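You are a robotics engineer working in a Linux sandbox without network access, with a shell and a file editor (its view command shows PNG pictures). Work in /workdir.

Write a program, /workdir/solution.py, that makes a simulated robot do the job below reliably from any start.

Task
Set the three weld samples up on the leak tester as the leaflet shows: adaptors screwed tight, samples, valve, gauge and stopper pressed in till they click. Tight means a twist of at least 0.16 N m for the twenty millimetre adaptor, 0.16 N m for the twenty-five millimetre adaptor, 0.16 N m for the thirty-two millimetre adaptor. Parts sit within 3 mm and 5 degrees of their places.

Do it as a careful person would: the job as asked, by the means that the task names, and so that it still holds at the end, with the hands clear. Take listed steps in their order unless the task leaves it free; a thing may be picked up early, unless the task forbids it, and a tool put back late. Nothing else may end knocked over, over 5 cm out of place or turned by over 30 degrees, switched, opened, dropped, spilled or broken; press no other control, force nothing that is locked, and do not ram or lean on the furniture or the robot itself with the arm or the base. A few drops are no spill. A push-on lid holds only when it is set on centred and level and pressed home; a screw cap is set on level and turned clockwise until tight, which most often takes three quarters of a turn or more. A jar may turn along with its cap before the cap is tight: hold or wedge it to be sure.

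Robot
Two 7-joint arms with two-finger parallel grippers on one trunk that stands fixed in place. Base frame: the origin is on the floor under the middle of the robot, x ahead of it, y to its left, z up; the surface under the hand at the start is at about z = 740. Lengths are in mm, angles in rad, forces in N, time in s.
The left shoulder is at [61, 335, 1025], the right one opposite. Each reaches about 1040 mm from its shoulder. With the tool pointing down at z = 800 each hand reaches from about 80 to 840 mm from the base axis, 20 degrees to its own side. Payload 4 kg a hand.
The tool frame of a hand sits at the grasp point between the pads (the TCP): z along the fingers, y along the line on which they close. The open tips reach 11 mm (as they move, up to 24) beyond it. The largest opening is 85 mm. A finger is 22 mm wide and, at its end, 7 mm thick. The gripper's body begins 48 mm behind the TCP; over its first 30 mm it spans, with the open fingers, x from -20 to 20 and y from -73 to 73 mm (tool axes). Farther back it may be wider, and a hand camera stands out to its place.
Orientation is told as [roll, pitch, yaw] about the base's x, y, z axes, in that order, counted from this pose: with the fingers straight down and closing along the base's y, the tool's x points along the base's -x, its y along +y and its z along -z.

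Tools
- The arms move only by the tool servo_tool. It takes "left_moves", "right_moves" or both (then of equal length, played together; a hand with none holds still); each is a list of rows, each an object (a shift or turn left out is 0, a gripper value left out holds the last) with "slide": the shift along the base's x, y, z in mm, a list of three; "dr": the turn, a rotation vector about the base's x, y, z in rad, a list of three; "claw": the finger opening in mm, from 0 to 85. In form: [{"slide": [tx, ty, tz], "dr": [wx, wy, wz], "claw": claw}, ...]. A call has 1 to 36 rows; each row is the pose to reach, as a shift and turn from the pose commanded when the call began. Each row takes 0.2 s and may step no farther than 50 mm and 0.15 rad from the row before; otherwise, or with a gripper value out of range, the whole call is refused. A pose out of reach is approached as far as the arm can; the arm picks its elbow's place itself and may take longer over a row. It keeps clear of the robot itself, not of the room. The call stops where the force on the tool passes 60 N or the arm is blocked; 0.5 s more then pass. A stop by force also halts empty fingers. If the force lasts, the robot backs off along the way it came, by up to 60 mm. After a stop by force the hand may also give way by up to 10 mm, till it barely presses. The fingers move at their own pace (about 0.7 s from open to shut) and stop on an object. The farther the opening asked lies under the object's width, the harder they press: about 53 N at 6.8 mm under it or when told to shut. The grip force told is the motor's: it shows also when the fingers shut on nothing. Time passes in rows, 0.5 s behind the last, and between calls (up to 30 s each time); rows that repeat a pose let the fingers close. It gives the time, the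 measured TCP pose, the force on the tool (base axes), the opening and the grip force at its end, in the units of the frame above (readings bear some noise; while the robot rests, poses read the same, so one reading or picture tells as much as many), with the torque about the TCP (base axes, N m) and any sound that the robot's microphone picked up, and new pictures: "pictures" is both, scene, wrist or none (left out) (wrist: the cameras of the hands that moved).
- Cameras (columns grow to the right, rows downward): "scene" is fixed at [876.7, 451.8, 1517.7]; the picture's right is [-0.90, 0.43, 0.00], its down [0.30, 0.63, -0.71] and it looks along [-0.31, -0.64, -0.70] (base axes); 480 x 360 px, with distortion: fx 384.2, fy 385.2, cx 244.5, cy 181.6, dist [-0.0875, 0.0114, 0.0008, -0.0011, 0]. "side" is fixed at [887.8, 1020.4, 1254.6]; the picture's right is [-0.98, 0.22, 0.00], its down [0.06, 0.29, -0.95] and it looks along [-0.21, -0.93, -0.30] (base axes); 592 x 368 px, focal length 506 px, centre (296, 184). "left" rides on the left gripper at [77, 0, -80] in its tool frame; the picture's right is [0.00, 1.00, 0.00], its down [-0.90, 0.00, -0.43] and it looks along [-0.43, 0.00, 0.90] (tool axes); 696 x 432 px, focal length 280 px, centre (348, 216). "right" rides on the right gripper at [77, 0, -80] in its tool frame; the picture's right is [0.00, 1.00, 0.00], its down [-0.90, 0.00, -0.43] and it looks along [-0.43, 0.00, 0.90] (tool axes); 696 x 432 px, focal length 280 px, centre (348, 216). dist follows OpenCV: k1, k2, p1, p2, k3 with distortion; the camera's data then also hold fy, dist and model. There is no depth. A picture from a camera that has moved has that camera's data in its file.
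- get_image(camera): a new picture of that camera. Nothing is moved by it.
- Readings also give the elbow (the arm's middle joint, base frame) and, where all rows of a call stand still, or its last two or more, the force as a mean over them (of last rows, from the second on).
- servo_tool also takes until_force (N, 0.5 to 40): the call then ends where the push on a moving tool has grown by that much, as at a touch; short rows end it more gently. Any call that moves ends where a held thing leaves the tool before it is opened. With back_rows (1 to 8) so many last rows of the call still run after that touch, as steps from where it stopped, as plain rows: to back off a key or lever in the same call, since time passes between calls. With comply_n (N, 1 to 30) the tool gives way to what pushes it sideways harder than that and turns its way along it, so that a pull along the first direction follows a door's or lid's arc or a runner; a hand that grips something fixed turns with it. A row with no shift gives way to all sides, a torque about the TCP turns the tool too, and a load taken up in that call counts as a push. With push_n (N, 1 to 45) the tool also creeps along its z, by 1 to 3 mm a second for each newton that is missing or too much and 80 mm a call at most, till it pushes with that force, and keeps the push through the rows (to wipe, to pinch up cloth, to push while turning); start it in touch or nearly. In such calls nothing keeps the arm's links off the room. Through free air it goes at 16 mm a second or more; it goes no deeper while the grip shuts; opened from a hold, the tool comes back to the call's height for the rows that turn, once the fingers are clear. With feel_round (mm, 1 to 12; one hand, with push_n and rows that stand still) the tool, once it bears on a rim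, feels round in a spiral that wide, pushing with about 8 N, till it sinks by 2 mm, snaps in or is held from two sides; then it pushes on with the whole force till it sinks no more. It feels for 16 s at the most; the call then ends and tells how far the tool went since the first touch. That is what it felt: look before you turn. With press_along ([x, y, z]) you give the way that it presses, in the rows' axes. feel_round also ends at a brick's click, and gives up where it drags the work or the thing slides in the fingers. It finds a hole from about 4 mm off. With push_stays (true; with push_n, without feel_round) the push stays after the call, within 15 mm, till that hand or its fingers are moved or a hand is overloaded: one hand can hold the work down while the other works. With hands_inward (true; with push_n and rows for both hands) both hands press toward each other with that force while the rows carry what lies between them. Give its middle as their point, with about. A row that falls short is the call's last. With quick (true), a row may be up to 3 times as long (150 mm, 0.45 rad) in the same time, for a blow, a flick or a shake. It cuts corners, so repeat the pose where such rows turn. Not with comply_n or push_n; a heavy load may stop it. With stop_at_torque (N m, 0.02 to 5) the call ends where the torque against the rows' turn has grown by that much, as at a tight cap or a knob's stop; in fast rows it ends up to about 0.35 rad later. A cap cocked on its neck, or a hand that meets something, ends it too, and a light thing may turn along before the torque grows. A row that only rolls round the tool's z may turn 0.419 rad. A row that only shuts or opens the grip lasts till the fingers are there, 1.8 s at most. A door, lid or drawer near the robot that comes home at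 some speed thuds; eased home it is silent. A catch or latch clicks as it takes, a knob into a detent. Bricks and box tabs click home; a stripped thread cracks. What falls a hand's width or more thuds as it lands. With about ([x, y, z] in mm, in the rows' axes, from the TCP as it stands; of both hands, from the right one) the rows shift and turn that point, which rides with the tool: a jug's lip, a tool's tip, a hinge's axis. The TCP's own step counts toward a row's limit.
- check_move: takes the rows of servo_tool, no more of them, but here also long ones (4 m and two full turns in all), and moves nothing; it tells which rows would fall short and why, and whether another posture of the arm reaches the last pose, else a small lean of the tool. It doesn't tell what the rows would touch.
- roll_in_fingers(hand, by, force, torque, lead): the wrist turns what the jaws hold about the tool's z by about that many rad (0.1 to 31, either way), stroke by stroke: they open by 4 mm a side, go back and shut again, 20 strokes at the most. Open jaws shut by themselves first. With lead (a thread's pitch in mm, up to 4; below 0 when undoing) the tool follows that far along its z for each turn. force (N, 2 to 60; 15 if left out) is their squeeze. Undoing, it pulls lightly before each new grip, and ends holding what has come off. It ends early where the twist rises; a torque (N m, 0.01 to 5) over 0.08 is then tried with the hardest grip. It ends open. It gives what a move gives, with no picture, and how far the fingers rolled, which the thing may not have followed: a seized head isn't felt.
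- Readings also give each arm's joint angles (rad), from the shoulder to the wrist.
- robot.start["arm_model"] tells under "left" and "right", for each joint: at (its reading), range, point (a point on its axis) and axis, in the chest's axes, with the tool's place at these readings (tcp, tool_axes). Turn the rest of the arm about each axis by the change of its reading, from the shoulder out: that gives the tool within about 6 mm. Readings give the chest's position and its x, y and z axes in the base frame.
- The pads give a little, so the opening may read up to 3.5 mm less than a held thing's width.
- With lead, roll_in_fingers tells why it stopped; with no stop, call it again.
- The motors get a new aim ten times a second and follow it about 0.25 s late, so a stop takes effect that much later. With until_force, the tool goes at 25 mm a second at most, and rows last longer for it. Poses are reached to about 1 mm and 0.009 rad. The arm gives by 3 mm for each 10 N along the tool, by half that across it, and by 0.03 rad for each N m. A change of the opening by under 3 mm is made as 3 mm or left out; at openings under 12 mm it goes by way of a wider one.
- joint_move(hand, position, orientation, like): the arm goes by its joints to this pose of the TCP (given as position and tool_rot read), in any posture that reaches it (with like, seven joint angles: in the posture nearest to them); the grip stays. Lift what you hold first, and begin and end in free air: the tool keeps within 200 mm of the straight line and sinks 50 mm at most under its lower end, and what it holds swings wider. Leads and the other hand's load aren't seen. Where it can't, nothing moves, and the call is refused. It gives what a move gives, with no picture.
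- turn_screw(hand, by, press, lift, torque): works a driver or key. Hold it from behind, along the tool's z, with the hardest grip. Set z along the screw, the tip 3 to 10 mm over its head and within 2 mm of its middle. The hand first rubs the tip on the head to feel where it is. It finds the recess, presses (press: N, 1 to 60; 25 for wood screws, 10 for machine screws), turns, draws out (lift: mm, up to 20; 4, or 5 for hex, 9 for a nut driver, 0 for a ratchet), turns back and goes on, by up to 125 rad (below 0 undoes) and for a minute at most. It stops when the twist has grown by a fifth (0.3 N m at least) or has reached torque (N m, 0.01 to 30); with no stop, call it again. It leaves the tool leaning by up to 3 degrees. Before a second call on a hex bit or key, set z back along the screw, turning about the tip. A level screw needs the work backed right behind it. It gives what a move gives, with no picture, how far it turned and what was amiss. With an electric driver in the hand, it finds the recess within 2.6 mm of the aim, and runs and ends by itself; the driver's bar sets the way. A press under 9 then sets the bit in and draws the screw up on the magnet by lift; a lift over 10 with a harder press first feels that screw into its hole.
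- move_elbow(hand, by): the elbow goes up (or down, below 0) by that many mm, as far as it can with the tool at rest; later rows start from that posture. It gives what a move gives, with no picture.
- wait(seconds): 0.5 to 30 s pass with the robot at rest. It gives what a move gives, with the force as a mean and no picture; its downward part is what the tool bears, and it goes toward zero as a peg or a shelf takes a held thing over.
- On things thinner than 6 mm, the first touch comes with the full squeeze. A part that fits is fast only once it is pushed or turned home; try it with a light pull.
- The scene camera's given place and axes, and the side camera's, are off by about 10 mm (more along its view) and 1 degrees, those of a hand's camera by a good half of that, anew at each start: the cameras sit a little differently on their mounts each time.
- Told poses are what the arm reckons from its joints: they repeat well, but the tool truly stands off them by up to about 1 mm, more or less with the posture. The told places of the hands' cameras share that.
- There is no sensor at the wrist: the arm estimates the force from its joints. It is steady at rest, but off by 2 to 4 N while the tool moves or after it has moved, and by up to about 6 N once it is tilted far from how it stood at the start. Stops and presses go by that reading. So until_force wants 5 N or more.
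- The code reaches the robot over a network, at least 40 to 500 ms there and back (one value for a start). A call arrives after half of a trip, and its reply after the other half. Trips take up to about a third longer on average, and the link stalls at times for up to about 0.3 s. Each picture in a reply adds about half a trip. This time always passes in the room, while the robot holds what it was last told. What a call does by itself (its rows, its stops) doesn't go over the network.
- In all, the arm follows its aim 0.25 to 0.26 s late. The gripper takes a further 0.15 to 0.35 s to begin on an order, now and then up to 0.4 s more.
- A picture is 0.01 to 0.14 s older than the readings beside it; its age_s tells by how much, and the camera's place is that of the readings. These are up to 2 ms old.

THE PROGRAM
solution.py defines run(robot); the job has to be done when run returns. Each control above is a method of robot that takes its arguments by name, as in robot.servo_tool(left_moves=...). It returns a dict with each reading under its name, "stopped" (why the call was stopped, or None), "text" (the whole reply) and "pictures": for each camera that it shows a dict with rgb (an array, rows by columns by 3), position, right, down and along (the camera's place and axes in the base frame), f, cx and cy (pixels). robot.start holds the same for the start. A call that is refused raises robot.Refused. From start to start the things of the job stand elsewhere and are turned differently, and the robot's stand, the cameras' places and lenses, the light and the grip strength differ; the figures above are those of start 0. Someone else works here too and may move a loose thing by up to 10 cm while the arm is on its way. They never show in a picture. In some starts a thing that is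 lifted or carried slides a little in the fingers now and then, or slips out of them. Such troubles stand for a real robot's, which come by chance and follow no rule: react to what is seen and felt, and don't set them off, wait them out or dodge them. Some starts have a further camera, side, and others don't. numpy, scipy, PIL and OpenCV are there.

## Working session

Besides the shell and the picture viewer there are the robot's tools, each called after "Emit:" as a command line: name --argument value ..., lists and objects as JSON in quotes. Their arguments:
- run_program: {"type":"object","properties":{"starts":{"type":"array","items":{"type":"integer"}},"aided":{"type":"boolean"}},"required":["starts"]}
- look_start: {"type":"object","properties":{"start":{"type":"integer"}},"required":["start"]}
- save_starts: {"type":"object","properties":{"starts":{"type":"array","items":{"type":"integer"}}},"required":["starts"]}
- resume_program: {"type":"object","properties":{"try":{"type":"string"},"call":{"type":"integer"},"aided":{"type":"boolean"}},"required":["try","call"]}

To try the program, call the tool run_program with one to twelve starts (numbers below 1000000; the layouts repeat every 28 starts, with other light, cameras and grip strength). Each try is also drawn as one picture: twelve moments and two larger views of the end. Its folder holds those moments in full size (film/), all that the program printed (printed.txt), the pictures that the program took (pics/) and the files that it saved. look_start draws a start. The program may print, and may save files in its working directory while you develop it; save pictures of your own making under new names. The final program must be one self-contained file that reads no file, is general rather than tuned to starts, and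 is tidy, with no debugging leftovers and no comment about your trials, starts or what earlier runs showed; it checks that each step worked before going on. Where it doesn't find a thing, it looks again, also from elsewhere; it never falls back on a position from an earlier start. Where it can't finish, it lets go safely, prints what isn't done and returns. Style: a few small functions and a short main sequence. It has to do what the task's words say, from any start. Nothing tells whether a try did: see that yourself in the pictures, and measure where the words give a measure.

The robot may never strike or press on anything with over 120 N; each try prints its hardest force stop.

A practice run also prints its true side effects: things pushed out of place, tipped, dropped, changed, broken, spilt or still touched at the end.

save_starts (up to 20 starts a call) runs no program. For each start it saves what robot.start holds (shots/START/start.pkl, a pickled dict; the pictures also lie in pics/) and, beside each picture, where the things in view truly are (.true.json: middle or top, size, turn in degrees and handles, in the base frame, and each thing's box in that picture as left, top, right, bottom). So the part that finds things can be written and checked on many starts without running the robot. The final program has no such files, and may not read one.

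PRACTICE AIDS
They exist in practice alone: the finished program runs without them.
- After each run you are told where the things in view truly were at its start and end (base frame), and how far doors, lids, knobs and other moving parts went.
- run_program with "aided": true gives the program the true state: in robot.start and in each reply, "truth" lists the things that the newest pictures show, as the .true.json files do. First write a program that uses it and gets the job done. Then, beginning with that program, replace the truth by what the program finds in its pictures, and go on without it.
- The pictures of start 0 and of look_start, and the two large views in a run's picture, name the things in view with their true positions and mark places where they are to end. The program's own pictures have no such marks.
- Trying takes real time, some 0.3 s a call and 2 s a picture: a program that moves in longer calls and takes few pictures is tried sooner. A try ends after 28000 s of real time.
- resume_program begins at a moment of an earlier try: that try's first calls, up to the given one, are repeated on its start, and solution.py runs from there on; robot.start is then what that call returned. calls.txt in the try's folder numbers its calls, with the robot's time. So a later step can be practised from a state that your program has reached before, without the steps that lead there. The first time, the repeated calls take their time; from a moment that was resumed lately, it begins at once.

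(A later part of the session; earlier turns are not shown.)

Emit:
run_program --starts '[4012,4013,4014,4015,4016,4017,4018,4019,4020,4021,4022,4023]'

```text
start 4012: the program ran to its end; ended at 986 s after 334 calls; force stops 0; side effects: none; picture: runs/046_start4012/film.png
truly, at the start (base frame, mm): twenty millimetre adaptor middle [402.0, 65.0, 756.0], turned 138.0 degrees; twenty millimetre weld sample middle [517.0, 59.0, 754.0], turned 130.0 degrees; bleed valve middle [330.0, -23.0, 755.0], turned -37.0 degrees; twenty-five millimetre adaptor middle [565.0, 125.0, 756.0], turned -42.0 degrees; twenty-five millimetre weld sample middle [677.0, 198.0, 756.0], turned 84.0 degrees; pressure gauge middle [347.0, -131.0, 755.0], turned -93.0 degrees; thirty-two millimetre adaptor middle [537.0, 203.0, 756.0], turned 12.0 degrees; thirty-two millimetre weld sample middle [788.0, 105.0, 760.0], turned 96.0 degrees; blanking stopper middle [506.0, -257.0, 760.0], turned 120.0 degrees; leaflet middle [790.0, -118.0, 873.0], turned -135.0 degrees
truly, at the end (base frame, mm): twenty millimetre adaptor middle [697.0, 102.0, 790.0], turned 6.0 degrees; twenty millimetre weld sample middle [697.0, 102.0, 830.0], turned 104.0 degrees; bleed valve middle [696.0, 102.0, 889.0], turned 105.0 degrees; twenty-five millimetre adaptor middle [633.0, 39.0, 790.0], turned -105.0 degrees; twenty-five millimetre weld sample middle [633.0, 39.0, 836.0], turned 105.0 degrees; pressure gauge middle [633.0, 39.0, 913.0], turned -135.0 degrees; thirty-two millimetre adaptor middle [569.0, -25.0, 790.0], turned 172.0 degrees; thirty-two millimetre weld sample middle [569.0, -25.0, 833.0], turned -56.0 degrees; blanking stopper middle [569.0, -25.0, 887.0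], turned 135.0 degrees; leaflet middle [790.0, -118.0, 873.0], turned -135.0 degrees

start 4013: the program ran to its end; ended at 1533 s after 516 calls; force stops 0; side effects: none; picture: runs/046_start4013/film.png
truly, at the start (base frame, mm): twenty millimetre adaptor middle [272.0, 525.0, 756.0], turned 14.0 degrees; twenty millimetre weld sample middle [469.0, 402.0, 782.0], turned 93.0 degrees; bleed valve middle [240.0, 263.0, 755.0], turned 18.0 degrees; twenty-five millimetre adaptor middle [480.0, 272.0, 756.0], turned 174.0 degrees; twenty-five millimetre weld sample middle [277.0, 445.0, 756.0], turned 148.0 degrees; pressure gauge middle [323.0, 247.0, 755.0], turned 64.0 degrees; thirty-two millimetre adaptor middle [404.0, 758.0, 756.0], turned 166.0 degrees; thirty-two millimetre weld sample middle [276.0, 745.0, 759.0], turned -62.0 degrees; blanking stopper middle [242.0, 320.0, 760.0], turned -84.0 degrees; leaflet middle [620.0, 431.0, 873.0], turned -90.0 degrees
truly, at the end (base frame, mm): twenty millimetre adaptor middle [420.0, 515.0, 790.0], turned 15.0 degrees; twenty millimetre weld sample middle [420.0, 515.0, 830.0], turned 131.0 degrees; bleed valve middle [420.0, 515.0, 889.0], turned 78.0 degrees; twenty-five millimetre adaptor middle [420.0, 425.0, 790.0], turned 9.0 degrees; twenty-five millimetre weld sample middle [420.0, 425.0, 836.0], turned 95.0 degrees; pressure gauge middle [420.0, 425.0, 913.0], turned -90.0 degrees; thirty-two millimetre adaptor middle [420.0, 335.0, 790.0], turned -173.0 degrees; thirty-two millimetre weld sample middle [420.0, 335.0, 833.0], turned -81.0 degrees; blanking stopper middle [420.0, 335.0, 887.0], turned -156.0 degrees; leaflet middle [620.0, 431.0, 873.0], turned -90.0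 degrees
Setback at 609 s: the left hand fell short: stopped in row 4 (left hand): the held thing left the tool; the commanded pose is now the measured one
Setback at 1081 s: the left hand fell short: stopped in row 5 (left hand): the held thing left the tool; the commanded pose is now the measured one
Setback at 1187 s: the left hand fell short: stopped in row 6 (left hand): the held thing left the tool; the commanded pose is now the measured one

start 4014: the program ran to its end; ended at 1166 s after 394 calls; force stops 0; side effects: none; picture: runs/046_start4014/film.png
truly, at the start (base frame, mm): twenty millimetre adaptor middle [486.0, -149.0, 756.0], turned 93.0 degrees; twenty millimetre weld sample middle [282.0, 148.0, 753.0], turned 153.0 degrees; bleed valve middle [316.0, -27.0, 755.0], turned 178.0 degrees; twenty-five millimetre adaptor middle [354.0, -141.0, 756.0], turned 42.0 degrees; twenty-five millimetre weld sample middle [535.0, 147.0, 756.0], turned -160.0 degrees; pressure gauge middle [518.0, -289.0, 755.0], turned 36.0 degrees; thirty-two millimetre adaptor middle [407.0, 180.0, 756.0], turned 67.0 degrees; thirty-two millimetre weld sample middle [323.0, 370.0, 759.0], turned -113.0 degrees; blanking stopper middle [538.0, -68.0, 760.0], turned -59.0 degrees; leaflet middle [690.0, 44.0, 873.0], turned -90.0 degrees
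truly, at the end (base frame, mm): twenty millimetre adaptor middle [470.0, 115.0, 790.0], turned -136.0 degrees; twenty millimetre weld sample middle [470.0, 115.0, 830.0], turned 87.0 degrees; bleed valve middle [470.0, 115.0, 889.0], turned 89.0 degrees; twenty-five millimetre adaptor middle [470.0, 25.0, 790.0], turned -68.0 degrees; twenty-five millimetre weld sample middle [470.0, 25.0, 836.0], turned 78.0 degrees; pressure gauge middle [470.0, 25.0, 913.0], turned -90.0 degrees; thirty-two millimetre adaptor middle [470.0, -65.0, 790.0], turned -139.0 degrees; thirty-two millimetre weld sample middle [470.0, -65.0, 833.0], turned -98.0 degrees; blanking stopper middle [470.0, -65.0, 887.0], turned -26.0 degrees; leaflet middle [690.0, 44.0, 873.0], turned -90.0 degrees
Setback at 527 s: the left hand fell short: stopped in row 5 (left hand): the held thing left the tool; the commanded pose is now the measured one

start 4015: the program ran to its end; ended at 1130 s after 405 calls; force stops 0; side effects: none; picture: runs/046_start4015/film.png
truly, at the start (base frame, mm): twenty millimetre adaptor middle [601.0, 135.0, 756.0], turned -32.0 degrees; twenty millimetre weld sample middle [738.0, 139.0, 758.0], turned 139.0 degrees; bleed valve middle [380.0, -142.0, 755.0], turned 45.0 degrees; twenty-five millimetre adaptor middle [940.0, 113.0, 756.0], turned 28.0 degrees; twenty-five millimetre weld sample middle [610.0, 266.0, 756.0], turned 11.0 degrees; pressure gauge middle [490.0, 38.0, 755.0], turned 126.0 degrees; thirty-two millimetre adaptor middle [504.0, 145.0, 756.0], turned 137.0 degrees; thirty-two millimetre weld sample middle [711.0, 47.0, 759.0], turned 49.0 degrees; blanking stopper middle [522.0, -251.0, 760.0], turned 29.0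 degrees; leaflet middle [774.0, -105.0, 873.0], turned -133.0 degrees
truly, at the end (base frame, mm): twenty millimetre adaptor middle [697.0, 102.0, 790.0], turned 6.0 degrees; twenty millimetre weld sample middle [697.0, 102.0, 830.0], turned -167.0 degrees; bleed valve middle [697.0, 102.0, 889.0], turned 106.0 degrees; twenty-five millimetre adaptor middle [633.0, 39.0, 790.0], turned 142.0 degrees; twenty-five millimetre weld sample middle [633.0, 39.0, 836.0], turned -154.0 degrees; pressure gauge middle [633.0, 39.0, 913.0], turned -135.0 degrees; thirty-two millimetre adaptor middle [569.0, -25.0, 790.0], turned 143.0 degrees; thirty-two millimetre weld sample middle [569.0, -25.0, 833.0], turned 155.0 degrees; blanking stopper middle [569.0, -25.0, 887.0], turned 123.0 degrees; leaflet middle [774.0, -105.0, 873.0], turned -133.0 degrees

start 4016: the program ran to its end; ended at 1166 s after 436 calls; force stops 0; side effects: none; picture: runs/046_start4016/film.png
truly, at the start (base frame, mm): twenty millimetre adaptor middle [595.0, 9.0, 756.0], turned 162.0 degrees; twenty millimetre weld sample middle [674.0, 158.0, 754.0], turned 156.0 degrees; bleed valve middle [466.0, -319.0, 755.0], turned -6.0 degrees; twenty-five millimetre adaptor middle [648.0, -184.0, 756.0], turned 160.0 degrees; twenty-five millimetre weld sample middle [632.0, 84.0, 756.0], turned 41.0 degrees; pressure gauge middle [545.0, -331.0, 755.0], turned -57.0 degrees; thirty-two millimetre adaptor middle [497.0, -103.0, 756.0], turned -48.0 degrees; thirty-two millimetre weld sample middle [806.0, 224.0, 759.0], turned -59.0 degrees; blanking stopper middle [359.0, -188.0, 760.0], turned 13.0 degrees
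truly, at the end (base frame, mm): twenty millimetre adaptor middle [732.0, -4.0, 790.0], turned -150.0 degrees; twenty millimetre weld sample middle [732.0, -4.0, 830.0], turned 89.0 degrees; bleed valve middle [732.0, -4.0, 889.0], turned -164.0 degrees; twenty-five millimetre adaptor middle [668.0, -67.0, 790.0], turned -63.0 degrees; twenty-five millimetre weld sample middle [668.0, -67.0, 836.0], turned 131.0 degrees; pressure gauge middle [668.0, -67.0, 913.0], turned -135.0 degrees; thirty-two millimetre adaptor middle [605.0, -131.0, 790.0], turned -177.0 degrees; thirty-two millimetre weld sample middle [605.0, -131.0, 833.0], turned -165.0 degrees; blanking stopper middle [605.0, -131.0, 887.0], turned -177.0 degrees; leaflet middle [825.0, -224.0, 873.0], turned -135.0 degrees

start 4017: the program ran to its end; ended at 1170 s after 370 calls; force stops 0; side effects: none; picture: runs/046_start4017/film.png
truly, at the start (base frame, mm): twenty millimetre adaptor middle [351.0, -244.0, 756.0], turned 168.0 degrees; twenty millimetre weld sample middle [425.0, 130.0, 754.0], turned 170.0 degrees; bleed valve middle [420.0, 33.0, 755.0], turned 123.0 degrees; twenty-five millimetre adaptor middle [347.0, -15.0, 756.0], turned 53.0 degrees; twenty-five millimetre weld sample middle [585.0, 232.0, 756.0], turned 37.0 degrees; pressure gauge middle [552.0, -81.0, 756.0], turned -69.0 degrees; thirty-two millimetre adaptor middle [445.0, -97.0, 756.0], turned 66.0 degrees; thirty-two millimetre weld sample middle [393.0, 221.0, 759.0], turned 164.0 degrees; blanking stopper middle [645.0, -249.0, 760.0], turned 15.0 degrees; leaflet middle [742.0, 75.0, 873.0], turned -90.0 degrees
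truly, at the end (base frame, mm): twenty millimetre adaptor middle [520.0, 165.0, 790.0], turned 60.0 degrees; twenty millimetre weld sample middle [520.0, 165.0, 830.0], turned 135.0 degrees; bleed valve middle [520.0, 165.0, 889.0], turned 90.0 degrees; twenty-five millimetre adaptor middle [520.0, 75.0, 790.0], turned -89.0 degrees; twenty-five millimetre weld sample middle [520.0, 75.0, 836.0], turned 86.0 degrees; pressure gauge middle [520.0, 75.0, 913.0], turned -90.0 degrees; thirty-two millimetre adaptor middle [520.0, -15.0, 790.0], turned 74.0 degrees; thirty-two millimetre weld sample middle [520.0, -15.0, 833.0], turned -123.0 degrees; blanking stopper middle [520.0, -15.0, 887.0], turned -43.0 degrees; leaflet middle [742.0, 75.0, 873.0], turned -90.0 degrees

start 4018: the program ran to its end; ended at 1527 s after 548 calls; force stops 0; side effects: none; picture: runs/046_start4018/film.png
truly, at the start (base frame, mm): twenty millimetre adaptor middle [262.0, 42.0, 756.0], turned -178.0 degrees; twenty millimetre weld sample middle [276.0, 599.0, 753.0], turned -159.0 degrees; bleed valve middle [238.0, 265.0, 755.0], turned 63.0 degrees; twenty-five millimetre adaptor middle [391.0, 707.0, 756.0], turned 96.0 degrees; twenty-five millimetre weld sample middle [297.0, 343.0, 756.0], turned 157.0 degrees; pressure gauge middle [373.0, 42.0, 755.0], turned -120.0 degrees; thirty-two millimetre adaptor middle [370.0, 542.0, 756.0], turned -61.0 degrees; thirty-two millimetre weld sample middle [487.0, 511.0, 760.0], turned -3.0 degrees; blanking stopper middle [295.0, 453.0, 760.0], turned 105.0 degrees; leaflet middle [644.0, 356.0, 873.0], turned -90.0 degrees
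truly, at the end (base frame, mm): twenty millimetre adaptor middle [420.0, 465.0, 790.0], turned -106.0 degrees; twenty millimetre weld sample middle [420.0, 465.0, 830.0], turned 82.0 degrees; bleed valve middle [420.0, 465.0, 889.0], turned 131.0 degrees; twenty-five millimetre adaptor middle [420.0, 375.0, 790.0], turned 85.0 degrees; twenty-five millimetre weld sample middle [420.0, 375.0, 836.0], turned -76.0 degrees; pressure gauge middle [420.0, 375.0, 913.0], turned -90.0 degrees; thirty-two millimetre adaptor middle [420.0, 285.0, 790.0], turned -16.0 degrees; thirty-two millimetre weld sample middle [420.0, 285.0, 833.0], turned -116.0 degrees; blanking stopper middle [420.0, 285.0, 887.0], turned 3.0 degrees; leaflet middle [644.0, 356.0, 873.0], turned -90.0 degrees
Setback at 197 s: the left hand fell short: stopped in row 5 (left hand): the held thing left the tool; the commanded pose is now the measured one
Setback at 266 s: the 32 mm adaptor isn't where it was
Setback at 806 s: the left hand fell short: stopped in row 6 (left hand): the held thing left the tool; the commanded pose is now the measured one
Setback at 1058 s: the right hand fell short: stopped in row 8 (right hand): the held thing left the tool; the commanded pose is now the measured one
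Setback at 1198 s: the gauge doesn't go in

start 4019: the program ran to its end; ended at 1083 s after 384 calls; force stops 0; side effects: none; picture: runs/046_start4019/film.png
truly, at the start (base frame, mm): twenty millimetre adaptor middle [425.0, -105.0, 756.0], turned 133.0 degrees; twenty millimetre weld sample middle [427.0, 63.0, 754.0], turned -43.0 degrees; bleed valve middle [346.0, -81.0, 755.0], turned 22.0 degrees; twenty-five millimetre adaptor middle [347.0, 23.0, 756.0], turned 113.0 degrees; twenty-five millimetre weld sample middle [712.0, 235.0, 756.0], turned 172.0 degrees; pressure gauge middle [578.0, -142.0, 755.0], turned 146.0 degrees; thirty-two millimetre adaptor middle [387.0, -191.0, 756.0], turned 63.0 degrees; thirty-two millimetre weld sample middle [600.0, 78.0, 760.0], turned 17.0 degrees; blanking stopper middle [491.0, -197.0, 760.0], turned -80.0 degrees; leaflet middle [742.0, -25.0, 873.0], turned -90.0 degrees
truly, at the end (base frame, mm): twenty millimetre adaptor middle [520.0, 65.0, 790.0], turned -170.0 degrees; twenty millimetre weld sample middle [520.0, 65.0, 830.0], turned 95.0 degrees; bleed valve middle [520.0, 65.0, 889.0], turned 90.0 degrees; twenty-five millimetre adaptor middle [520.0, -25.0, 790.0], turned -1.0 degrees; twenty-five millimetre weld sample middle [520.0, -25.0, 836.0], turned 49.0 degrees; pressure gauge middle [520.0, -25.0, 913.0], turned -89.0 degrees; thirty-two millimetre adaptor middle [520.0, -115.0, 790.0], turned 155.0 degrees; thirty-two millimetre weld sample middle [520.0, -115.0, 833.0], turned -131.0 degrees; blanking stopper middle [520.0, -115.0, 887.0], turned -167.0 degrees; leaflet middle [742.0, -25.0, 873.0], turned -90.0 degrees

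start 4020: the program ran to its end; ended at 1093 s after 396 calls; force stops 0; side effects: none; picture: runs/046_start4020/film.png
truly, at the start (base frame, mm): twenty millimetre adaptor middle [587.0, 217.0, 756.0], turned -87.0 degrees; twenty millimetre weld sample middle [444.0, 654.0, 753.0], turned 60.0 degrees; bleed valve middle [351.0, 184.0, 755.0], turned -113.0 degrees; twenty-five millimetre adaptor middle [430.0, 163.0, 756.0], turned 175.0 degrees; twenty-five millimetre weld sample middle [334.0, 444.0, 756.0], turned -117.0 degrees; pressure gauge middle [560.0, 19.0, 755.0], turned -101.0 degrees; thirty-two millimetre adaptor middle [442.0, 391.0, 756.0], turned 108.0 degrees; thirty-two millimetre weld sample middle [499.0, 513.0, 760.0], turned 95.0 degrees; blanking stopper middle [384.0, 2.0, 760.0], turned -40.0 degrees; leaflet middle [739.0, 314.0, 873.0], turned -89.0 degrees
truly, at the end (base frame, mm): twenty millimetre adaptor middle [520.0, 415.0, 790.0], turned -130.0 degrees; twenty millimetre weld sample middle [520.0, 415.0, 830.0], turned 150.0 degrees; bleed valve middle [520.0, 415.0, 889.0], turned 89.0 degrees; twenty-five millimetre adaptor middle [520.0, 325.0, 790.0], turned -37.0 degrees; twenty-five millimetre weld sample middle [520.0, 325.0, 836.0], turned -144.0 degrees; pressure gauge middle [520.0, 325.0, 913.0], turned -90.0 degrees; thirty-two millimetre adaptor middle [520.0, 235.0, 790.0], turned 164.0 degrees; thirty-two millimetre weld sample middle [520.0, 235.0, 833.0], turned -133.0 degrees; blanking stopper middle [520.0, 235.0, 887.0], turned -108.0 degrees; leaflet middle [739.0, 314.0, 873.0], turned -89.0 degrees
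Setback at 196 s: the left hand fell short: stopped in row 17 (left hand): the held thing left the tool; the commanded pose is now the measured one

start 4021: the program ran to its end; ended at 1288 s after 435 calls; force stops 0; side effects: none; picture: runs/046_start4021/film.png
truly, at the start (base frame, mm): twenty millimetre adaptor middle [301.0, 579.0, 756.0], turned -14.0 degrees; twenty millimetre weld sample middle [399.0, 694.0, 755.0], turned 110.0 degrees; bleed valve middle [266.0, 232.0, 755.0], turned 88.0 degrees; twenty-five millimetre adaptor middle [256.0, 852.0, 756.0], turned 63.0 degrees; twenty-five millimetre weld sample middle [544.0, 857.0, 756.0], turned 53.0 degrees; pressure gauge middle [357.0, 477.0, 755.0], turned 144.0 degrees; thirty-two millimetre adaptor middle [329.0, 377.0, 756.0], turned -82.0 degrees; thirty-two millimetre weld sample middle [472.0, 576.0, 759.0], turned -163.0 degrees; blanking stopper middle [419.0, 198.0, 760.0], turned -26.0 degrees; leaflet middle [635.0, 560.0, 873.0], turned -86.0 degrees
truly, at the end (base frame, mm): twenty millimetre adaptor middle [420.0, 615.0, 790.0], turned 72.0 degrees; twenty millimetre weld sample middle [420.0, 615.0, 830.0], turned 149.0 degrees; bleed valve middle [420.0, 615.0, 889.0], turned 144.0 degrees; twenty-five millimetre adaptor middle [420.0, 525.0, 790.0], turned -45.0 degrees; twenty-five millimetre weld sample middle [420.0, 525.0, 836.0], turned 106.0 degrees; pressure gauge middle [420.0, 525.0, 913.0], turned -90.0 degrees; thirty-two millimetre adaptor middle [420.0, 435.0, 790.0], turned -135.0 degrees; thirty-two millimetre weld sample middle [420.0, 435.0, 833.0], turned -60.0 degrees; blanking stopper middle [420.0, 435.0, 887.0], turned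 94.0 degrees; leaflet middle [635.0, 560.0, 873.0], turned -86.0 degrees
Setback at 947 s: the gauge doesn't go in

start 4022: the program ran to its end; ended at 1164 s after 455 calls; force stops 0; side effects: none; picture: runs/046_start4022/film.png
truly, at the start (base frame, mm): twenty millimetre adaptor middle [594.0, 50.0, 756.0], turned 95.0 degrees; twenty millimetre weld sample middle [804.0, 29.0, 754.0], turned -149.0 degrees; bleed valve middle [481.0, -230.0, 755.0], turned -65.0 degrees; twenty-five millimetre adaptor middle [767.0, -9.0, 756.0], turned 66.0 degrees; twenty-five millimetre weld sample middle [687.0, 139.0, 756.0], turned 105.0 degrees; pressure gauge middle [483.0, 4.0, 755.0], turned 20.0 degrees; thirty-two millimetre adaptor middle [602.0, 191.0, 756.0], turned -66.0 degrees; thirty-two millimetre weld sample middle [720.0, 299.0, 759.0], turned 33.0 degrees; blanking stopper middle [617.0, -117.0, 760.0], turned 104.0 degrees; leaflet middle [825.0, -153.0, 873.0], turned -135.0 degrees
truly, at the end (base frame, mm): twenty millimetre adaptor middle [732.0, 67.0, 790.0], turned 80.0 degrees; twenty millimetre weld sample middle [732.0, 67.0, 830.0], turned 16.0 degrees; bleed valve middle [732.0, 67.0, 889.0], turned 141.0 degrees; twenty-five millimetre adaptor middle [668.0, 3.0, 790.0], turned 112.0 degrees; twenty-five millimetre weld sample middle [668.0, 3.0, 836.0], turned 94.0 degrees; pressure gauge middle [668.0, 3.0, 913.0], turned -135.0 degrees; thirty-two millimetre adaptor middle [605.0, -60.0, 790.0], turned 79.0 degrees; thirty-two millimetre weld sample middle [605.0, -60.0, 833.0], turned -140.0 degrees; blanking stopper middle [605.0, -60.0, 887.0], turned 8.0 degrees; leaflet middle [825.0, -153.0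, 873.0], turned -135.0 degrees
Setback at 281 s: the 20 mm adaptor isn't where it was

start 4023: the program ran to its end; ended at 1231 s after 418 calls; force stops 0; side effects: none; picture: runs/046_start4023/film.png
truly, at the start (base frame, mm): twenty millimetre adaptor middle [456.0, 457.0, 756.0], turned -155.0 degrees; twenty millimetre weld sample middle [550.0, 566.0, 757.0], turned -129.0 degrees; bleed valve middle [666.0, 121.0, 755.0], turned 162.0 degrees; twenty-five millimetre adaptor middle [522.0, 456.0, 756.0], turned -97.0 degrees; twenty-five millimetre weld sample middle [725.0, 660.0, 756.0], turned -17.0 degrees; pressure gauge middle [533.0, 231.0, 755.0], turned -100.0 degrees; thirty-two millimetre adaptor middle [464.0, 354.0, 756.0], turned 91.0 degrees; thirty-two millimetre weld sample middle [474.0, 585.0, 759.0], turned 132.0 degrees; blanking stopper middle [588.0, 103.0, 760.0], turned -151.0 degrees; leaflet middle [774.0, 389.0, 873.0], turned -92.0 degrees
truly, at the end (base frame, mm): twenty millimetre adaptor middle [570.0, 515.0, 790.0], turned 132.0 degrees; twenty millimetre weld sample middle [570.0, 515.0, 830.0], turned 163.0 degrees; bleed valve middle [570.0, 515.0, 889.0], turned 131.0 degrees; twenty-five millimetre adaptor middle [570.0, 425.0, 790.0], turned -140.0 degrees; twenty-five millimetre weld sample middle [570.0, 425.0, 836.0], turned 161.0 degrees; pressure gauge middle [570.0, 425.0, 913.0], turned -90.0 degrees; thirty-two millimetre adaptor middle [570.0, 335.0, 790.0], turned 28.0 degrees; thirty-two millimetre weld sample middle [570.0, 335.0, 833.0], turned -115.0 degrees; blanking stopper middle [570.0, 335.0, 887.0], turned -49.0 degrees; leaflet middle [774.0, 389.0, 873.0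], turned -92.0 degrees
```

View /workdir/runs/046_start4018/film.png

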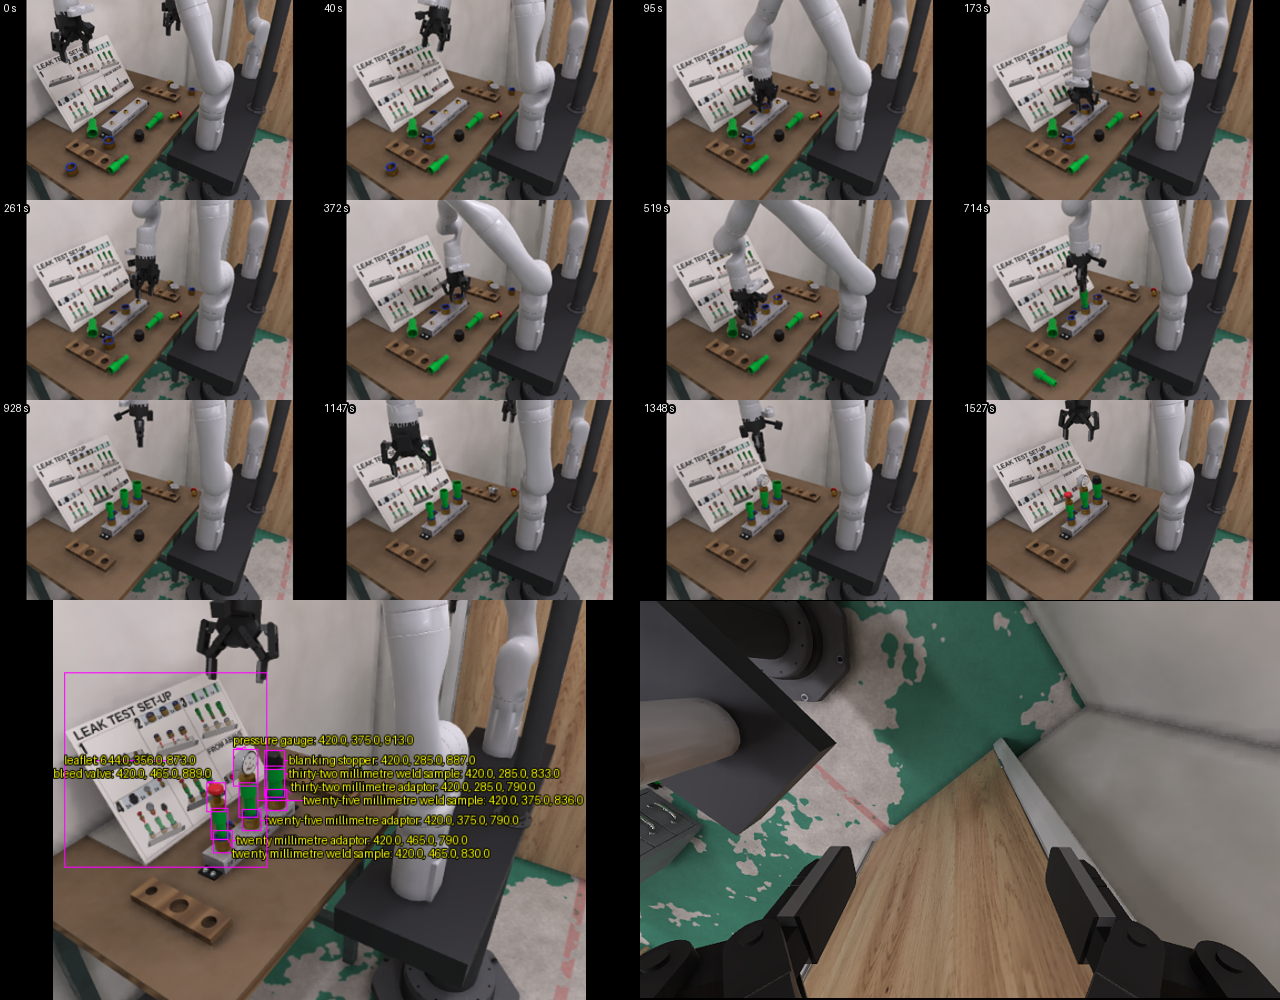

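View /workdir/runs/046_start4013/film.png

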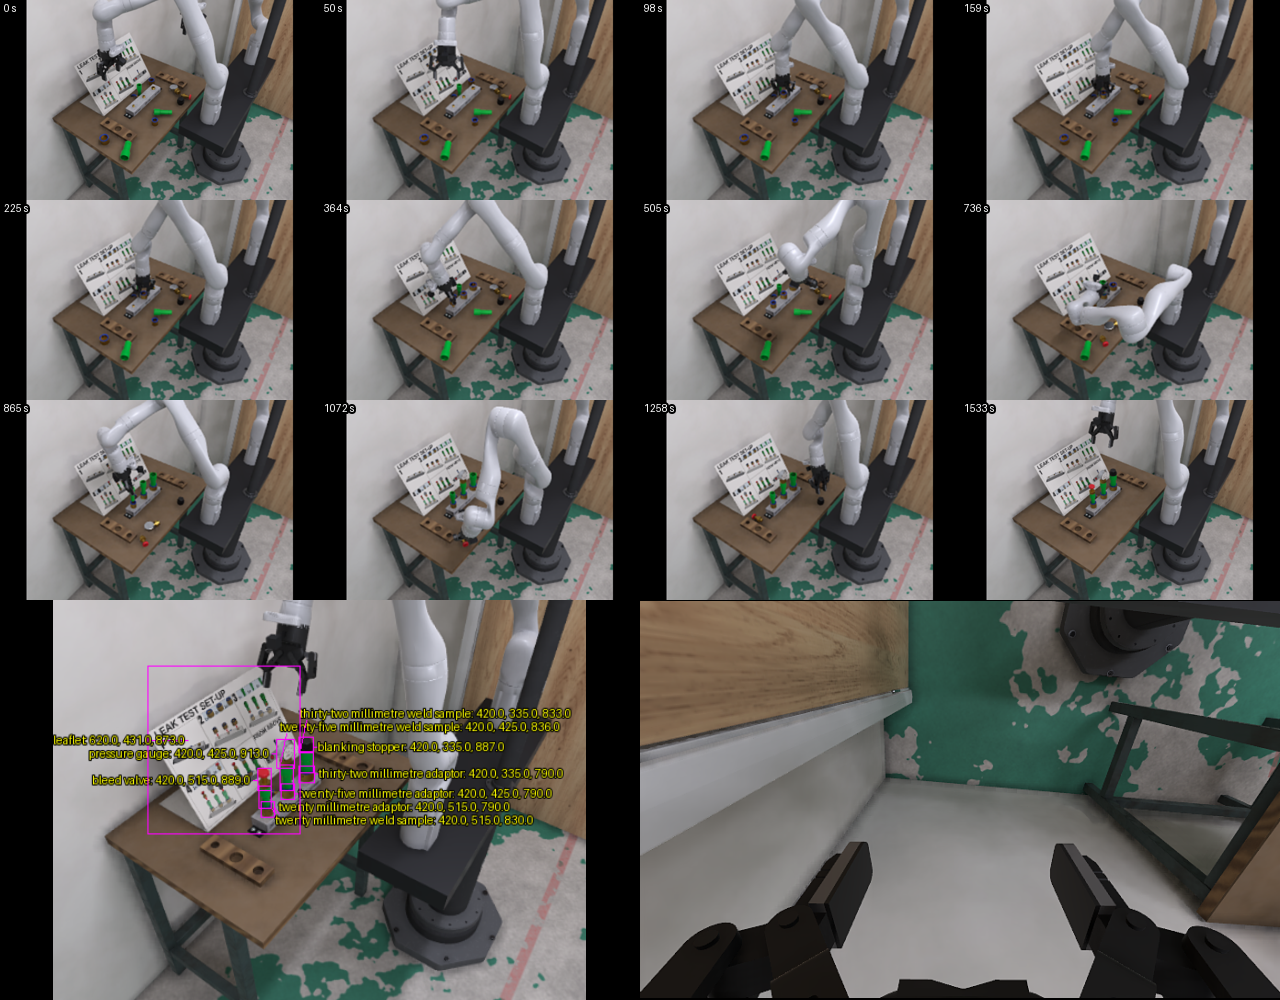

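```bash
cd /workdir; cmp solution.py dev/clean_4.py && echo same; for d in runs/046_*; do echo "$d: $(tail -n 1 $d/printed.txt 2>/dev/null | cut -c1-120)"; done; ls runs/046_start4018; grep -n "#" solution.py | head -40; grep -n -i -E "truth|open\(|pickle|DEV|debug|start [0-9]|trial" solution.py
```

```text
same
runs/046_start4012: 
runs/046_start4013: Setback at 1187 s: the left hand fell short: stopped in row 6 (left hand): the held thing left the tool; the commanded p
runs/046_start4014: Setback at 527 s: the left hand fell short: stopped in row 5 (left hand): the held thing left the tool; the commanded po
runs/046_start4015: 
runs/046_start4016: 
runs/046_start4017: 
runs/046_start4018: Setback at 1198 s: the gauge doesn't go in
runs/046_start4019: 
runs/046_start4020: Setback at 196 s: the left hand fell short: stopped in row 17 (left hand): the held thing left the tool; the commanded p
runs/046_start4021: Setback at 947 s: the gauge doesn't go in
runs/046_start4022: Setback at 281 s: the 20 mm adaptor isn't where it was
runs/046_start4023: 
calls.txt
film
film.png
pics
printed.txt
solution.py
18:GREEN, BLUE, RED, GREY, BLACK, BRASS, WOOD = range(7)  # the most telling colours first
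21:# ---------------------------------------------------------------- geometry
181:# ---------------------------------------------------------------- the hand and its grips
183:PLAY = 4.0  # between each open finger and the part
234:# ---------------------------------------------------------------- the things of the job
236:ENTERED = 8.0  # a part that is less than this over its seat has passed the rim of its base's mouth
258:        self.done, self.ready = False, False  # ready: set in, but not yet pressed home
260:        self.crown = 2 * shape[-1].half[0] - 11  # the opening at which the finger tips stand on its top
341:# In the tester's frame x points to the wall, y along the tester, and z = 0 is the table's top.
342:NIPPLES = {20: (90, 6.6), 25: (0, 8.35), 32: (-90, 10.5)}  # bore: place along the tester, radius
359:# ---------------------------------------------------------------- seeing
361:CAMERA = frame([77, 0, -79.3]) @ spin(Y, -0.4455) @ spin(Z, PI / 2)  # in the tool frame
617:# ---------------------------------------------------------------- the arms
620:READY = np.array([0.3, 0, 1.4, 0, 1.44])  # joints 2 to 6: elbow up, hand high and pointing down
829:# ---------------------------------------------------------------- the bench as it is known
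833:ALOFT = grid(range(-56, 57, 8), range(-160, 161, 8), range(24, 170, 8))  # on the tester and its samples
850:        self.steps = [[step[1], step[0], step[2]] for step in (adaptors, samples, tops)]  # the middle one first
1004:# ---------------------------------------------------------------- planning a part's move
1202:# ---------------------------------------------------------------- handling a part
1205:PITCH, THREAD = 2.0, 6.5  # an adaptor's lead per turn, and how far it travels till it is tight
1206:FIRM = 0.3  # N m: the 0.16 that an adaptor needs, and what the reading may be off
1437:        if isinstance(part, Stopper) and sunk > 1.8:  # its ends look alike, but the wrong one goes in deeper
1475:# ---------------------------------------------------------------- the job
```

```bash
cd /workdir; sed -n 1,20p solution.py; sed -n 1202,1553p solution.py
```

```text
"""Set three weld samples up on the leak tester: adaptors, then samples, then valve, gauge, stopper.

Every thing is a set of boxes and cylinders. These models are fitted to the pictures of the hand
cameras, and the same models tell which grips and arm moves are free. Units: mm, rad, N.
"""
import itertools
from collections import namedtuple
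from contextlib import suppress

import cv2
import numpy as np
from numpy.linalg import inv, norm
from scipy.spatial.transform import Rotation

X, Y, Z = np.eye(3)
PI = np.pi
TABLE_HEIGHT = 740.0
GREEN, BLUE, RED, GREY, BLACK, BRASS, WOOD = range(7)  # the most telling colours first


# ---------------------------------------------------------------- handling a part

DOWN = [0.0, 0.0, -1.0]
PITCH, THREAD = 2.0, 6.5  # an adaptor's lead per turn, and how far it travels till it is tight
FIRM = 0.3  # N m: the 0.16 that an adaptor needs, and what the reading may be off


def travel(cell, arm, goal, body, *without, claw=None):
    obstacles = cell.obstacles(*without) + cell.other(arm).solids
    for give in (0, 1):
        way = arm.route(arm.pose, arm.angles, goal, obstacles, body, give)
        if way:
            return arm.run(way[0], claw)
    raise Setback(f"the {arm.side} hand has no free way")


def apart(part, one, other):
    return norm(carry(one, part.skin) - carry(other, part.skin), axis=1).max()


def descend(arm, goal):
    """Lower the hand toward the goal till it touches something; tell how far over the goal it stays."""
    for force in (6, 7):
        if arm.pose[2, 3] > goal[2, 3] + 1.5:
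            arm.move(goal, until_force=force)
    return arm.pose[2, 3] - goal[2, 3]


def approach(cell, move):
    """Bring the open fingers over the part; if it lies loose, see from there where exactly."""
    arm, part, known = move.arm, move.part, move.part.pose
    travel(cell, arm, shift(Z, HOVER) @ known @ move.hold, move.grip.hand, claw=move.grip.opening)
    view = None if part.in_mouth else cell.photo(arm)
    if view and view.shows(carry(known, part.skin), cell.scenery(part)).mean() > 0.3:
        loose = (part, frame(part.middle), [5, 5, 0, 0, 0, 0.15])
        quality = fit([part], [view], cell.scenery(part), [loose], (16, 10, 6, 4, 3, 2))
        if quality < 0.12 or apart(part, known, part.pose) > 12:
            raise Setback(f"the {part.name} isn't where it was")
    arm.move(shift(Z, 35) @ part.pose @ move.hold)


def holding(move):
    return abs(move.arm.gap - move.grip.width) < 4


def shut(move):
    move.arm.servo([{"claw": move.grip.width - 8}])
    if not holding(move):
        raise Setback(f"the fingers don't hold the {move.part.name}")


def pick(cell, move):
    approach(cell, move)
    if descend(move.arm, move.part.pose @ move.hold) > 3:
        raise Setback(f"the fingers met something on their way to the {move.part.name}")
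    shut(move)


def exposure(cell, move, path):
    """How readily the part would end on the floor if it fell on this path: it is high, or near the edge."""
    points = carry(inv(cell.tester.pose) @ path @ inv(move.hold), move.part.skin[::15])
    u, v, _ = points.mean(1).T
    return np.exp((0.7 * points[..., 2].min(1) - np.minimum(u + 225, 385 - abs(v))) / 60).sum()


def transport(cell, move, goal):
    """Carry the part low and well over the table, or else by any free way."""
    arm, body, obstacles = move.arm, laden(move), cell.obstacles(move.part) + cell.other(move.arm).solids
    spot, ways = carry(inv(cell.tester.pose), move.part.middle[None])[0, :2], []
    for margin in (0, 65, 100, 135):
        inward = cell.tester.pose[:3, :2] @ (np.clip(spot, [margin - 225, margin - 385], 385 - margin) - spot)
        if norm(inward) > 10 or not margin:
            ways += arm.skims(frame(inward) @ arm.pose, goal, obstacles, body)
    if ways:
        return arm.run(min(ways, key=lambda way: exposure(cell, move, way)))
    return travel(cell, arm, goal, body, move.part)


def take_to_goal(cell, move, height, set_down):
    """Carry the part to this height over its goal and set it down there; failing that, put it back."""
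    arm, part, goal = move.arm, move.part, shift(Z, height) @ move.goal @ move.hold
    try:
        transport(cell, move, goal)
        if not holding(move):
            raise Setback(f"the {part.name} has slipped out of the fingers")
        set_down(move)
    except Setback:
        if holding(move):
            with suppress(Setback):
                travel(cell, arm, shift(Z, 25) @ part.pose @ move.hold, laden(move), part)
            descend(arm, shift(Z, TABLE_HEIGHT - arm.pose[2, 3]) @ arm.pose)
        raise


def let_go(cell):
    """Open the fingers, wider if they catch on something, and take the hand up and away."""
    arm = cell.arm
    for wider in (0, 12):
        if arm.gap < arm.opening + wider - 2:
            arm.servo([{"claw": min(arm.opening + wider, 85)}])
        if arm.pose[2, 3] > TABLE_HEIGHT + 260 or not arm.move(shift(Z, 35) @ arm.pose, until_force=10)["stopped"]:
            break
    cell.withdraw(arm)


def enter(move):
    """Lower the part into its base's mouth, feeling for it if it comes down on the rim."""
    arm, goal = move.arm, move.goal @ move.hold
    if descend(arm, goal) > ENTERED:
        arm.servo([{}], push_n=10, press_along=DOWN, feel_round=5)
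    x, y, z = place_of(arm.pose - goal)
    if z > ENTERED or np.hypot(x, y) > 7.5:
        arm.servo([{"slide": [0, 0, 20]}, {"slide": [0, 0, 40]}])
        raise Setback(f"the {move.part.name} doesn't go in")


def free_rows(cell, move, path):
    """How many rows of a path with the part in its base's mouth the arm can play."""
    arm = move.arm
    room = clearance(carry(path, move.grip.hand), cell.obstacles(move.part) + cell.other(arm).solids)
    free = path[:np.cumprod(np.isfinite(arm.strain(path)) & (room > 1.5)).sum()]
    trace = arm.follow(arm.angles, free, cell.obstacles())
    return max([row + 1 for row, joints in enumerate(trace) if arm.at_ease(joints)], default=1)


def swivel(cell, move):
    """Turn the part to its goal without taking it out of its base's mouth; tell whether the arm could."""
    arm, axis = move.arm, move.part.seat
    short = turn_of(move.goal @ inv(move.part.pose))[2]
    for angle in (short, short - np.copysign(2 * PI, short)):
        path = axis @ spin(Z, np.linspace(0, angle, int(abs(angle) / 0.13) + 2)) @ inv(axis) @ arm.pose
        if free_rows(cell, move, path) == len(path):
            arm.run(path)
            return True
    return False


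def stroke(cell, move, way, height, **options):
    """Turn the hand about the adaptor's axis as far as it can; tell how far it did."""
    arm, axis = move.arm, move.part.seat
    start = turn_of(inv(axis) @ arm.pose @ inv(move.hold))[2]
    angles = way * 0.14 * np.arange(0.5, 36)
    heights = np.maximum(height + np.minimum(angles, 0) * PITCH / (2 * PI), 0)
    path = axis @ spin(Z, start + angles) @ shift(Z, heights) @ move.hold
    arm.play(path[:free_rows(cell, move, path)], **options)
    return (way * (turn_of(inv(axis) @ arm.pose @ inv(move.hold))[2] - start) + 0.5) % (2 * PI) - 0.5


def tighten(move, idle):
    """Twist on by a little, harder each time, and let go; gives the twist that the adaptor bore."""
    arm, axis, most = move.arm, move.part.seat, idle
    for angle in (0.06, 0.09, 0.12):
        if most - idle < 0.6:
            arm.move(axis @ spin(Z, -angle) @ inv(axis) @ arm.pose)
            most = max(most, arm.read("torque")[2])
    arm.servo([{"claw": move.grip.opening}])
    return most - (idle + arm.read("torque")[2]) / 2


def screw(cell, move):
    """Turn the adaptor clockwise, stroke by stroke, till it is down and bears a firm twist.

    A twist that is only just firm is tried a second time."""
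    arm, left, twists = move.arm, np.clip((move.arm.pose - move.goal @ move.hold)[2, 3], 0, THREAD), [0]
    for _ in range(25):
        idle, turned = arm.read("torque")[2], stroke(cell, move, -1, max(left, 0), stop_at_torque=0.45)
        left -= turned * PITCH / (2 * PI)
        if left > (2 if arm.link.reading["stopped"] else -2):
            arm.servo([{"claw": move.grip.opening}])
        else:
            twists.append(tighten(move, idle))
            if twists[-1] > 1.5 * FIRM or np.mean(twists[-2:]) > FIRM:
                return
        if left < -9:
            break
        stroke(cell, move, 1, max(left, 0))
        shut(move)
    raise Setback(f"the {move.part.name} doesn't get tight")


def push(arm, spot, forces, until_click=False):
    """Push down with one force after the other, keeping over the spot while the arm gives sideways."""
    clicks, aside, give = arm.link.clicks, np.zeros(3), np.zeros(3)
    for force in forces:
        rows = [{"slide": (share * (-give * force - aside)).tolist()} for share in (0.4, 0.7, 0.9, 1, 1, 1, 1)]
        stopped = arm.servo(rows, push_n=force, press_along=DOWN)["stopped"]
        if stopped or spot[2, 3] - arm.pose[2, 3] > ENTERED or (until_click and arm.link.clicks > clicks):
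            break
        aside = -give * force
        give = give + 0.7 * place_of(arm.pose - spot) * [1, 1, 0] / force


def wiggle(arm, force, width):
    """Rock the part under the finger tips in a spiral, out and in again, to free it if it is canted."""
    share = np.linspace(0, 1, 36)
    path = place_of(spin(Z, 6 * PI * share) @ shift(X, width * np.sin(PI * share)))
    arm.servo([{"slide": point.tolist()} for point in path], push_n=force, press_along=DOWN)


def fit_part(cell, move):
    """Screw an adaptor on; set another part in its base's mouth, and seat it with a push."""
    part, clicks = move.part, cell.link.clicks
    pick(cell, move)
    if not part.in_mouth or (isinstance(part, Gauge) and not swivel(cell, move)):
        take_to_goal(cell, move, part.depth + 14, enter)
    part.pose = move.goal
    if isinstance(part, Adaptor):
        screw(cell, move)
        part.done = True
    elif not isinstance(part, Gauge) or move.goal[:3, 0] @ cell.tester.pose[:3, 0] < -0.99:
        push(move.arm, move.goal @ move.hold, (9, 16, 24, 32, 2) if part.ready else (9, 16, 2))
        part.done, part.ready = cell.link.clicks > clicks, True
    let_go(cell)


def press_part(cell, move):
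    """Press the part down with the finger tips, ever harder, till it clicks."""
    arm, part, clicks = move.arm, move.part, cell.link.clicks
    part.ready, top = False, part.pose @ move.hold
    approach(cell, move)
    for width, force, shove in ((0, 0, 0), (5, 24, 3), (7, 32, 6)):
        descend(arm, top)
        if width:
            push(arm, top, (10, 17, force))
            wiggle(arm, force, width)
        if cell.link.clicks == clicks:
            push(arm, top, (10, 17, 24, 31, 38, 45), until_click=True)
        if shove and cell.link.clicks == clicks:
            arm.servo([{"slide": [0, 0, -shove]}] * 3)
        part.done, sunk = cell.link.clicks > clicks, top[2, 3] - arm.pose[2, 3]
        arm.servo([{"slide": [0, 0, 45]}])
        if part.done:
            return let_go(cell)
        if sunk > ENTERED:
            break
        if isinstance(part, Stopper) and sunk > 1.8:  # its ends look alike, but the wrong one goes in deeper
            part.pose = part.pose @ shift(Z, part.length - 3) @ spin(Y, PI)
            return let_go(cell)
        arm.move(shift(Z, 20) @ top)
    raise Setback(f"the {part.name} doesn't click")


def straighten_part(cell, move):
    """Set the finger tips on a canted part, and draw its top over its foot."""
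    arm, part, top = move.arm, move.part, move.part.pose @ move.hold
    approach(cell, move)
    descend(arm, frame(part.lean * part.length) @ top)
    push(arm, top, [14] * 4 + [4])
    arm.servo([{"slide": [0, 0, 45]}])
    let_go(cell)


def clear_part(cell, move):
    """Put the part down where it will be handier to take."""
    pick(cell, move)
    take_to_goal(cell, move, 20, lambda move: descend(move.arm, shift(Z, -3) @ move.goal @ move.hold))
    move.part.pose = move.goal
    let_go(cell)


def drag_part(cell, move):
    """Drag the part along under the finger tips, and see where it has got to."""
    arm, part, way = move.arm, move.part, place_of(move.goal) - place_of(move.part.pose)
    approach(cell, move)
    descend(arm, shift(Z, -4) @ part.pose @ move.hold)
    arm.servo([{}] * 3, push_n=6, press_along=DOWN)
    rows = [{"slide": (share * way).tolist()} for share in np.linspace(0, 1, int(norm(way) / 3) + 1)]
    arm.servo(rows, push_n=6, press_along=DOWN)
    arm.move(shift(Z, 20) @ arm.pose)
    let_go(cell)
    cell.survey(arm)


# ---------------------------------------------------------------- the job

def attempt(cell, part, planner, action):
    """Do with the part what the planner finds, or change to the arm that it needs; tell whether either."""
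    move = part.pose is not None and planner(cell, part)
    if move and move.arm is not cell.arm:
        cell.work_with(move.arm)
        if not move.arm.calibrated:
            cell.survey(move.arm)
    elif move:
        tool = part.pose @ move.hold
        try:
            action(cell, move)
        except Setback:
            part.failures.append((move.arm, tool))
            raise
    return bool(move)


def shift_part(cell, part):
    """Take the part to a handier place, or else drag it; tell whether there was a way."""
    shifted = part.shifts < 12 and (attempt(cell, part, plan_clearing, clear_part)
                                    or attempt(cell, part, plan_dragging, drag_part))
    part.shifts += shifted
    return shifted


def make_room(cell):
    """Bring out the parts that the standing samples would shut in."""
    for part in cell.steps[1] + cell.steps[2]:
        while not part.done and part.pose is not None and shut_in(cell, part):
            if not shift_part(cell, part):
                break


def do_step(cell, step):
    for _ in range(25):
        waiting = [part for part in step if not part.done and part.base.done]
        if not waiting:
            return
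        if not (any(attempt(cell, part, plan_pressing, press_part) for part in waiting if part.ready and part.in_mouth)
                or any(attempt(cell, part, plan_fitting, fit_part) for part in waiting)
                or any(shift_part(cell, part) for part in waiting)):
            break
    raise Setback("found no way to take the " + " or the ".join(part.name for part in waiting))


def work_round(cell):
    """Look the table over; do the first open step, or else right what leans. Tell whether there was work."""
    cell.survey(cell.arm)
    if cell.lost:
        cell.survey(cell.other(cell.arm))
    for step in cell.steps:
        if not all(part.done for part in step):
            if step is cell.steps[1]:
                make_room(cell)
            do_step(cell, step)
            return True
    canted = [part for part in cell.parts if norm(part.lean) > 2.6 * DEGREE]
    for part in canted:
        if not attempt(cell, part, plan_pressing, straighten_part):
            raise Setback(f"found no way to set the {part.name} upright")
    return bool(canted)


def run(robot):
    cell, setbacks = Cell(robot), []
    for _ in range(24):
        try:
            if not work_round(cell):
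                return
        except Setback as setback:
            print(f"Setback at {cell.link.reading['t']:.0f} s: {setback}")
            setbacks.append(str(setback))
            with suppress(Setback):
                let_go(cell)
            if setbacks.count(setbacks[-1]) > 6:
                break
    print("Not done:", ", ".join(part.name for part in cell.parts if not part.done) or "the last check")
```

```bash
cd /workdir; head -c 1500 runs/046_start4012/calls.txt; echo; grep -c roll_in runs/046_start40*/calls.txt; grep -h "roll_in" runs/046_start4012/calls.txt | cut -c1-260 | head -12
```

```text
1 4.8 s servo_tool
2 7.8 s servo_tool
3 8.8 s servo_tool
4 13.1 s servo_tool
5 14.2 s servo_tool
6 18.0 s servo_tool
7 19.0 s servo_tool
8 23.0 s servo_tool
9 24.0 s servo_tool
10 27.1 s servo_tool
11 28.1 s servo_tool
12 32.3 s servo_tool
13 36.2 s servo_tool
14 40.0 s servo_tool
15 41.1 s servo_tool
16 61.4 s servo_tool
17 65.2 s servo_tool
18 69.1 s servo_tool
19 70.0 s servo_tool
20 71.2 s servo_tool
21 73.4 s servo_tool
22 75.4 s servo_tool
23 79.1 s servo_tool
24 81.0 s servo_tool
25 82.2 s servo_tool
26 90.9 s servo_tool
27 93.2 s servo_tool
28 101.2 s servo_tool
29 103.4 s servo_tool
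30 111.9 s servo_tool
31 113.5 s servo_tool
32 121.5 s servo_tool
33 123.5 s servo_tool
34 131.5 s servo_tool
35 132.9 s servo_tool
36 140.9 s servo_tool
37 142.9 s servo_tool
38 150.3 s servo_tool
39 151.2 s servo_tool
40 152.6 s servo_tool
41 154.8 s servo_tool
42 158.0 s servo_tool
43 161.7 s servo_tool
44 162.6 s servo_tool
45 163.8 s servo_tool
46 166.0 s servo_tool
47 167.9 s servo_tool
48 172.5 s servo_tool
49 176.0 s servo_tool
50 178.0 s servo_tool
51 179.2 s servo_tool
52 185.4 s servo_tool
53 186.8 s servo_tool
54 194.9 s servo_tool
55 196.8 s servo_tool
56 204.9 s servo_tool
57 206.2 s servo_tool
58 214.3 s servo_tool
59 216.2 s servo_tool
60 224.2 s servo_tool
61 225.6 s servo_tool
62 233.6 s servo_tool
63 235.7 s servo_tool
64 243.6 s servo_tool
65 245.3 s servo_tool
66 253.2 s servo_tool
67 255.3 s servo_tool
68 256.8 s servo_tool
69 257.7 s servo_tool
70 258.7 s servo_tool
runs/046_start4012/calls.txt:0
runs/046_start4013/calls.txt:0
runs/046_start4014/calls.txt:0
runs/046_start4015/calls.txt:0
runs/046_start4016/calls.txt:0
runs/046_start4017/calls.txt:0
runs/046_start4018/calls.txt:0
runs/046_start4019/calls.txt:0
runs/046_start4020/calls.txt:0
runs/046_start4021/calls.txt:0
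runs/046_start4022/calls.txt:0
runs/046_start4023/calls.txt:0
```

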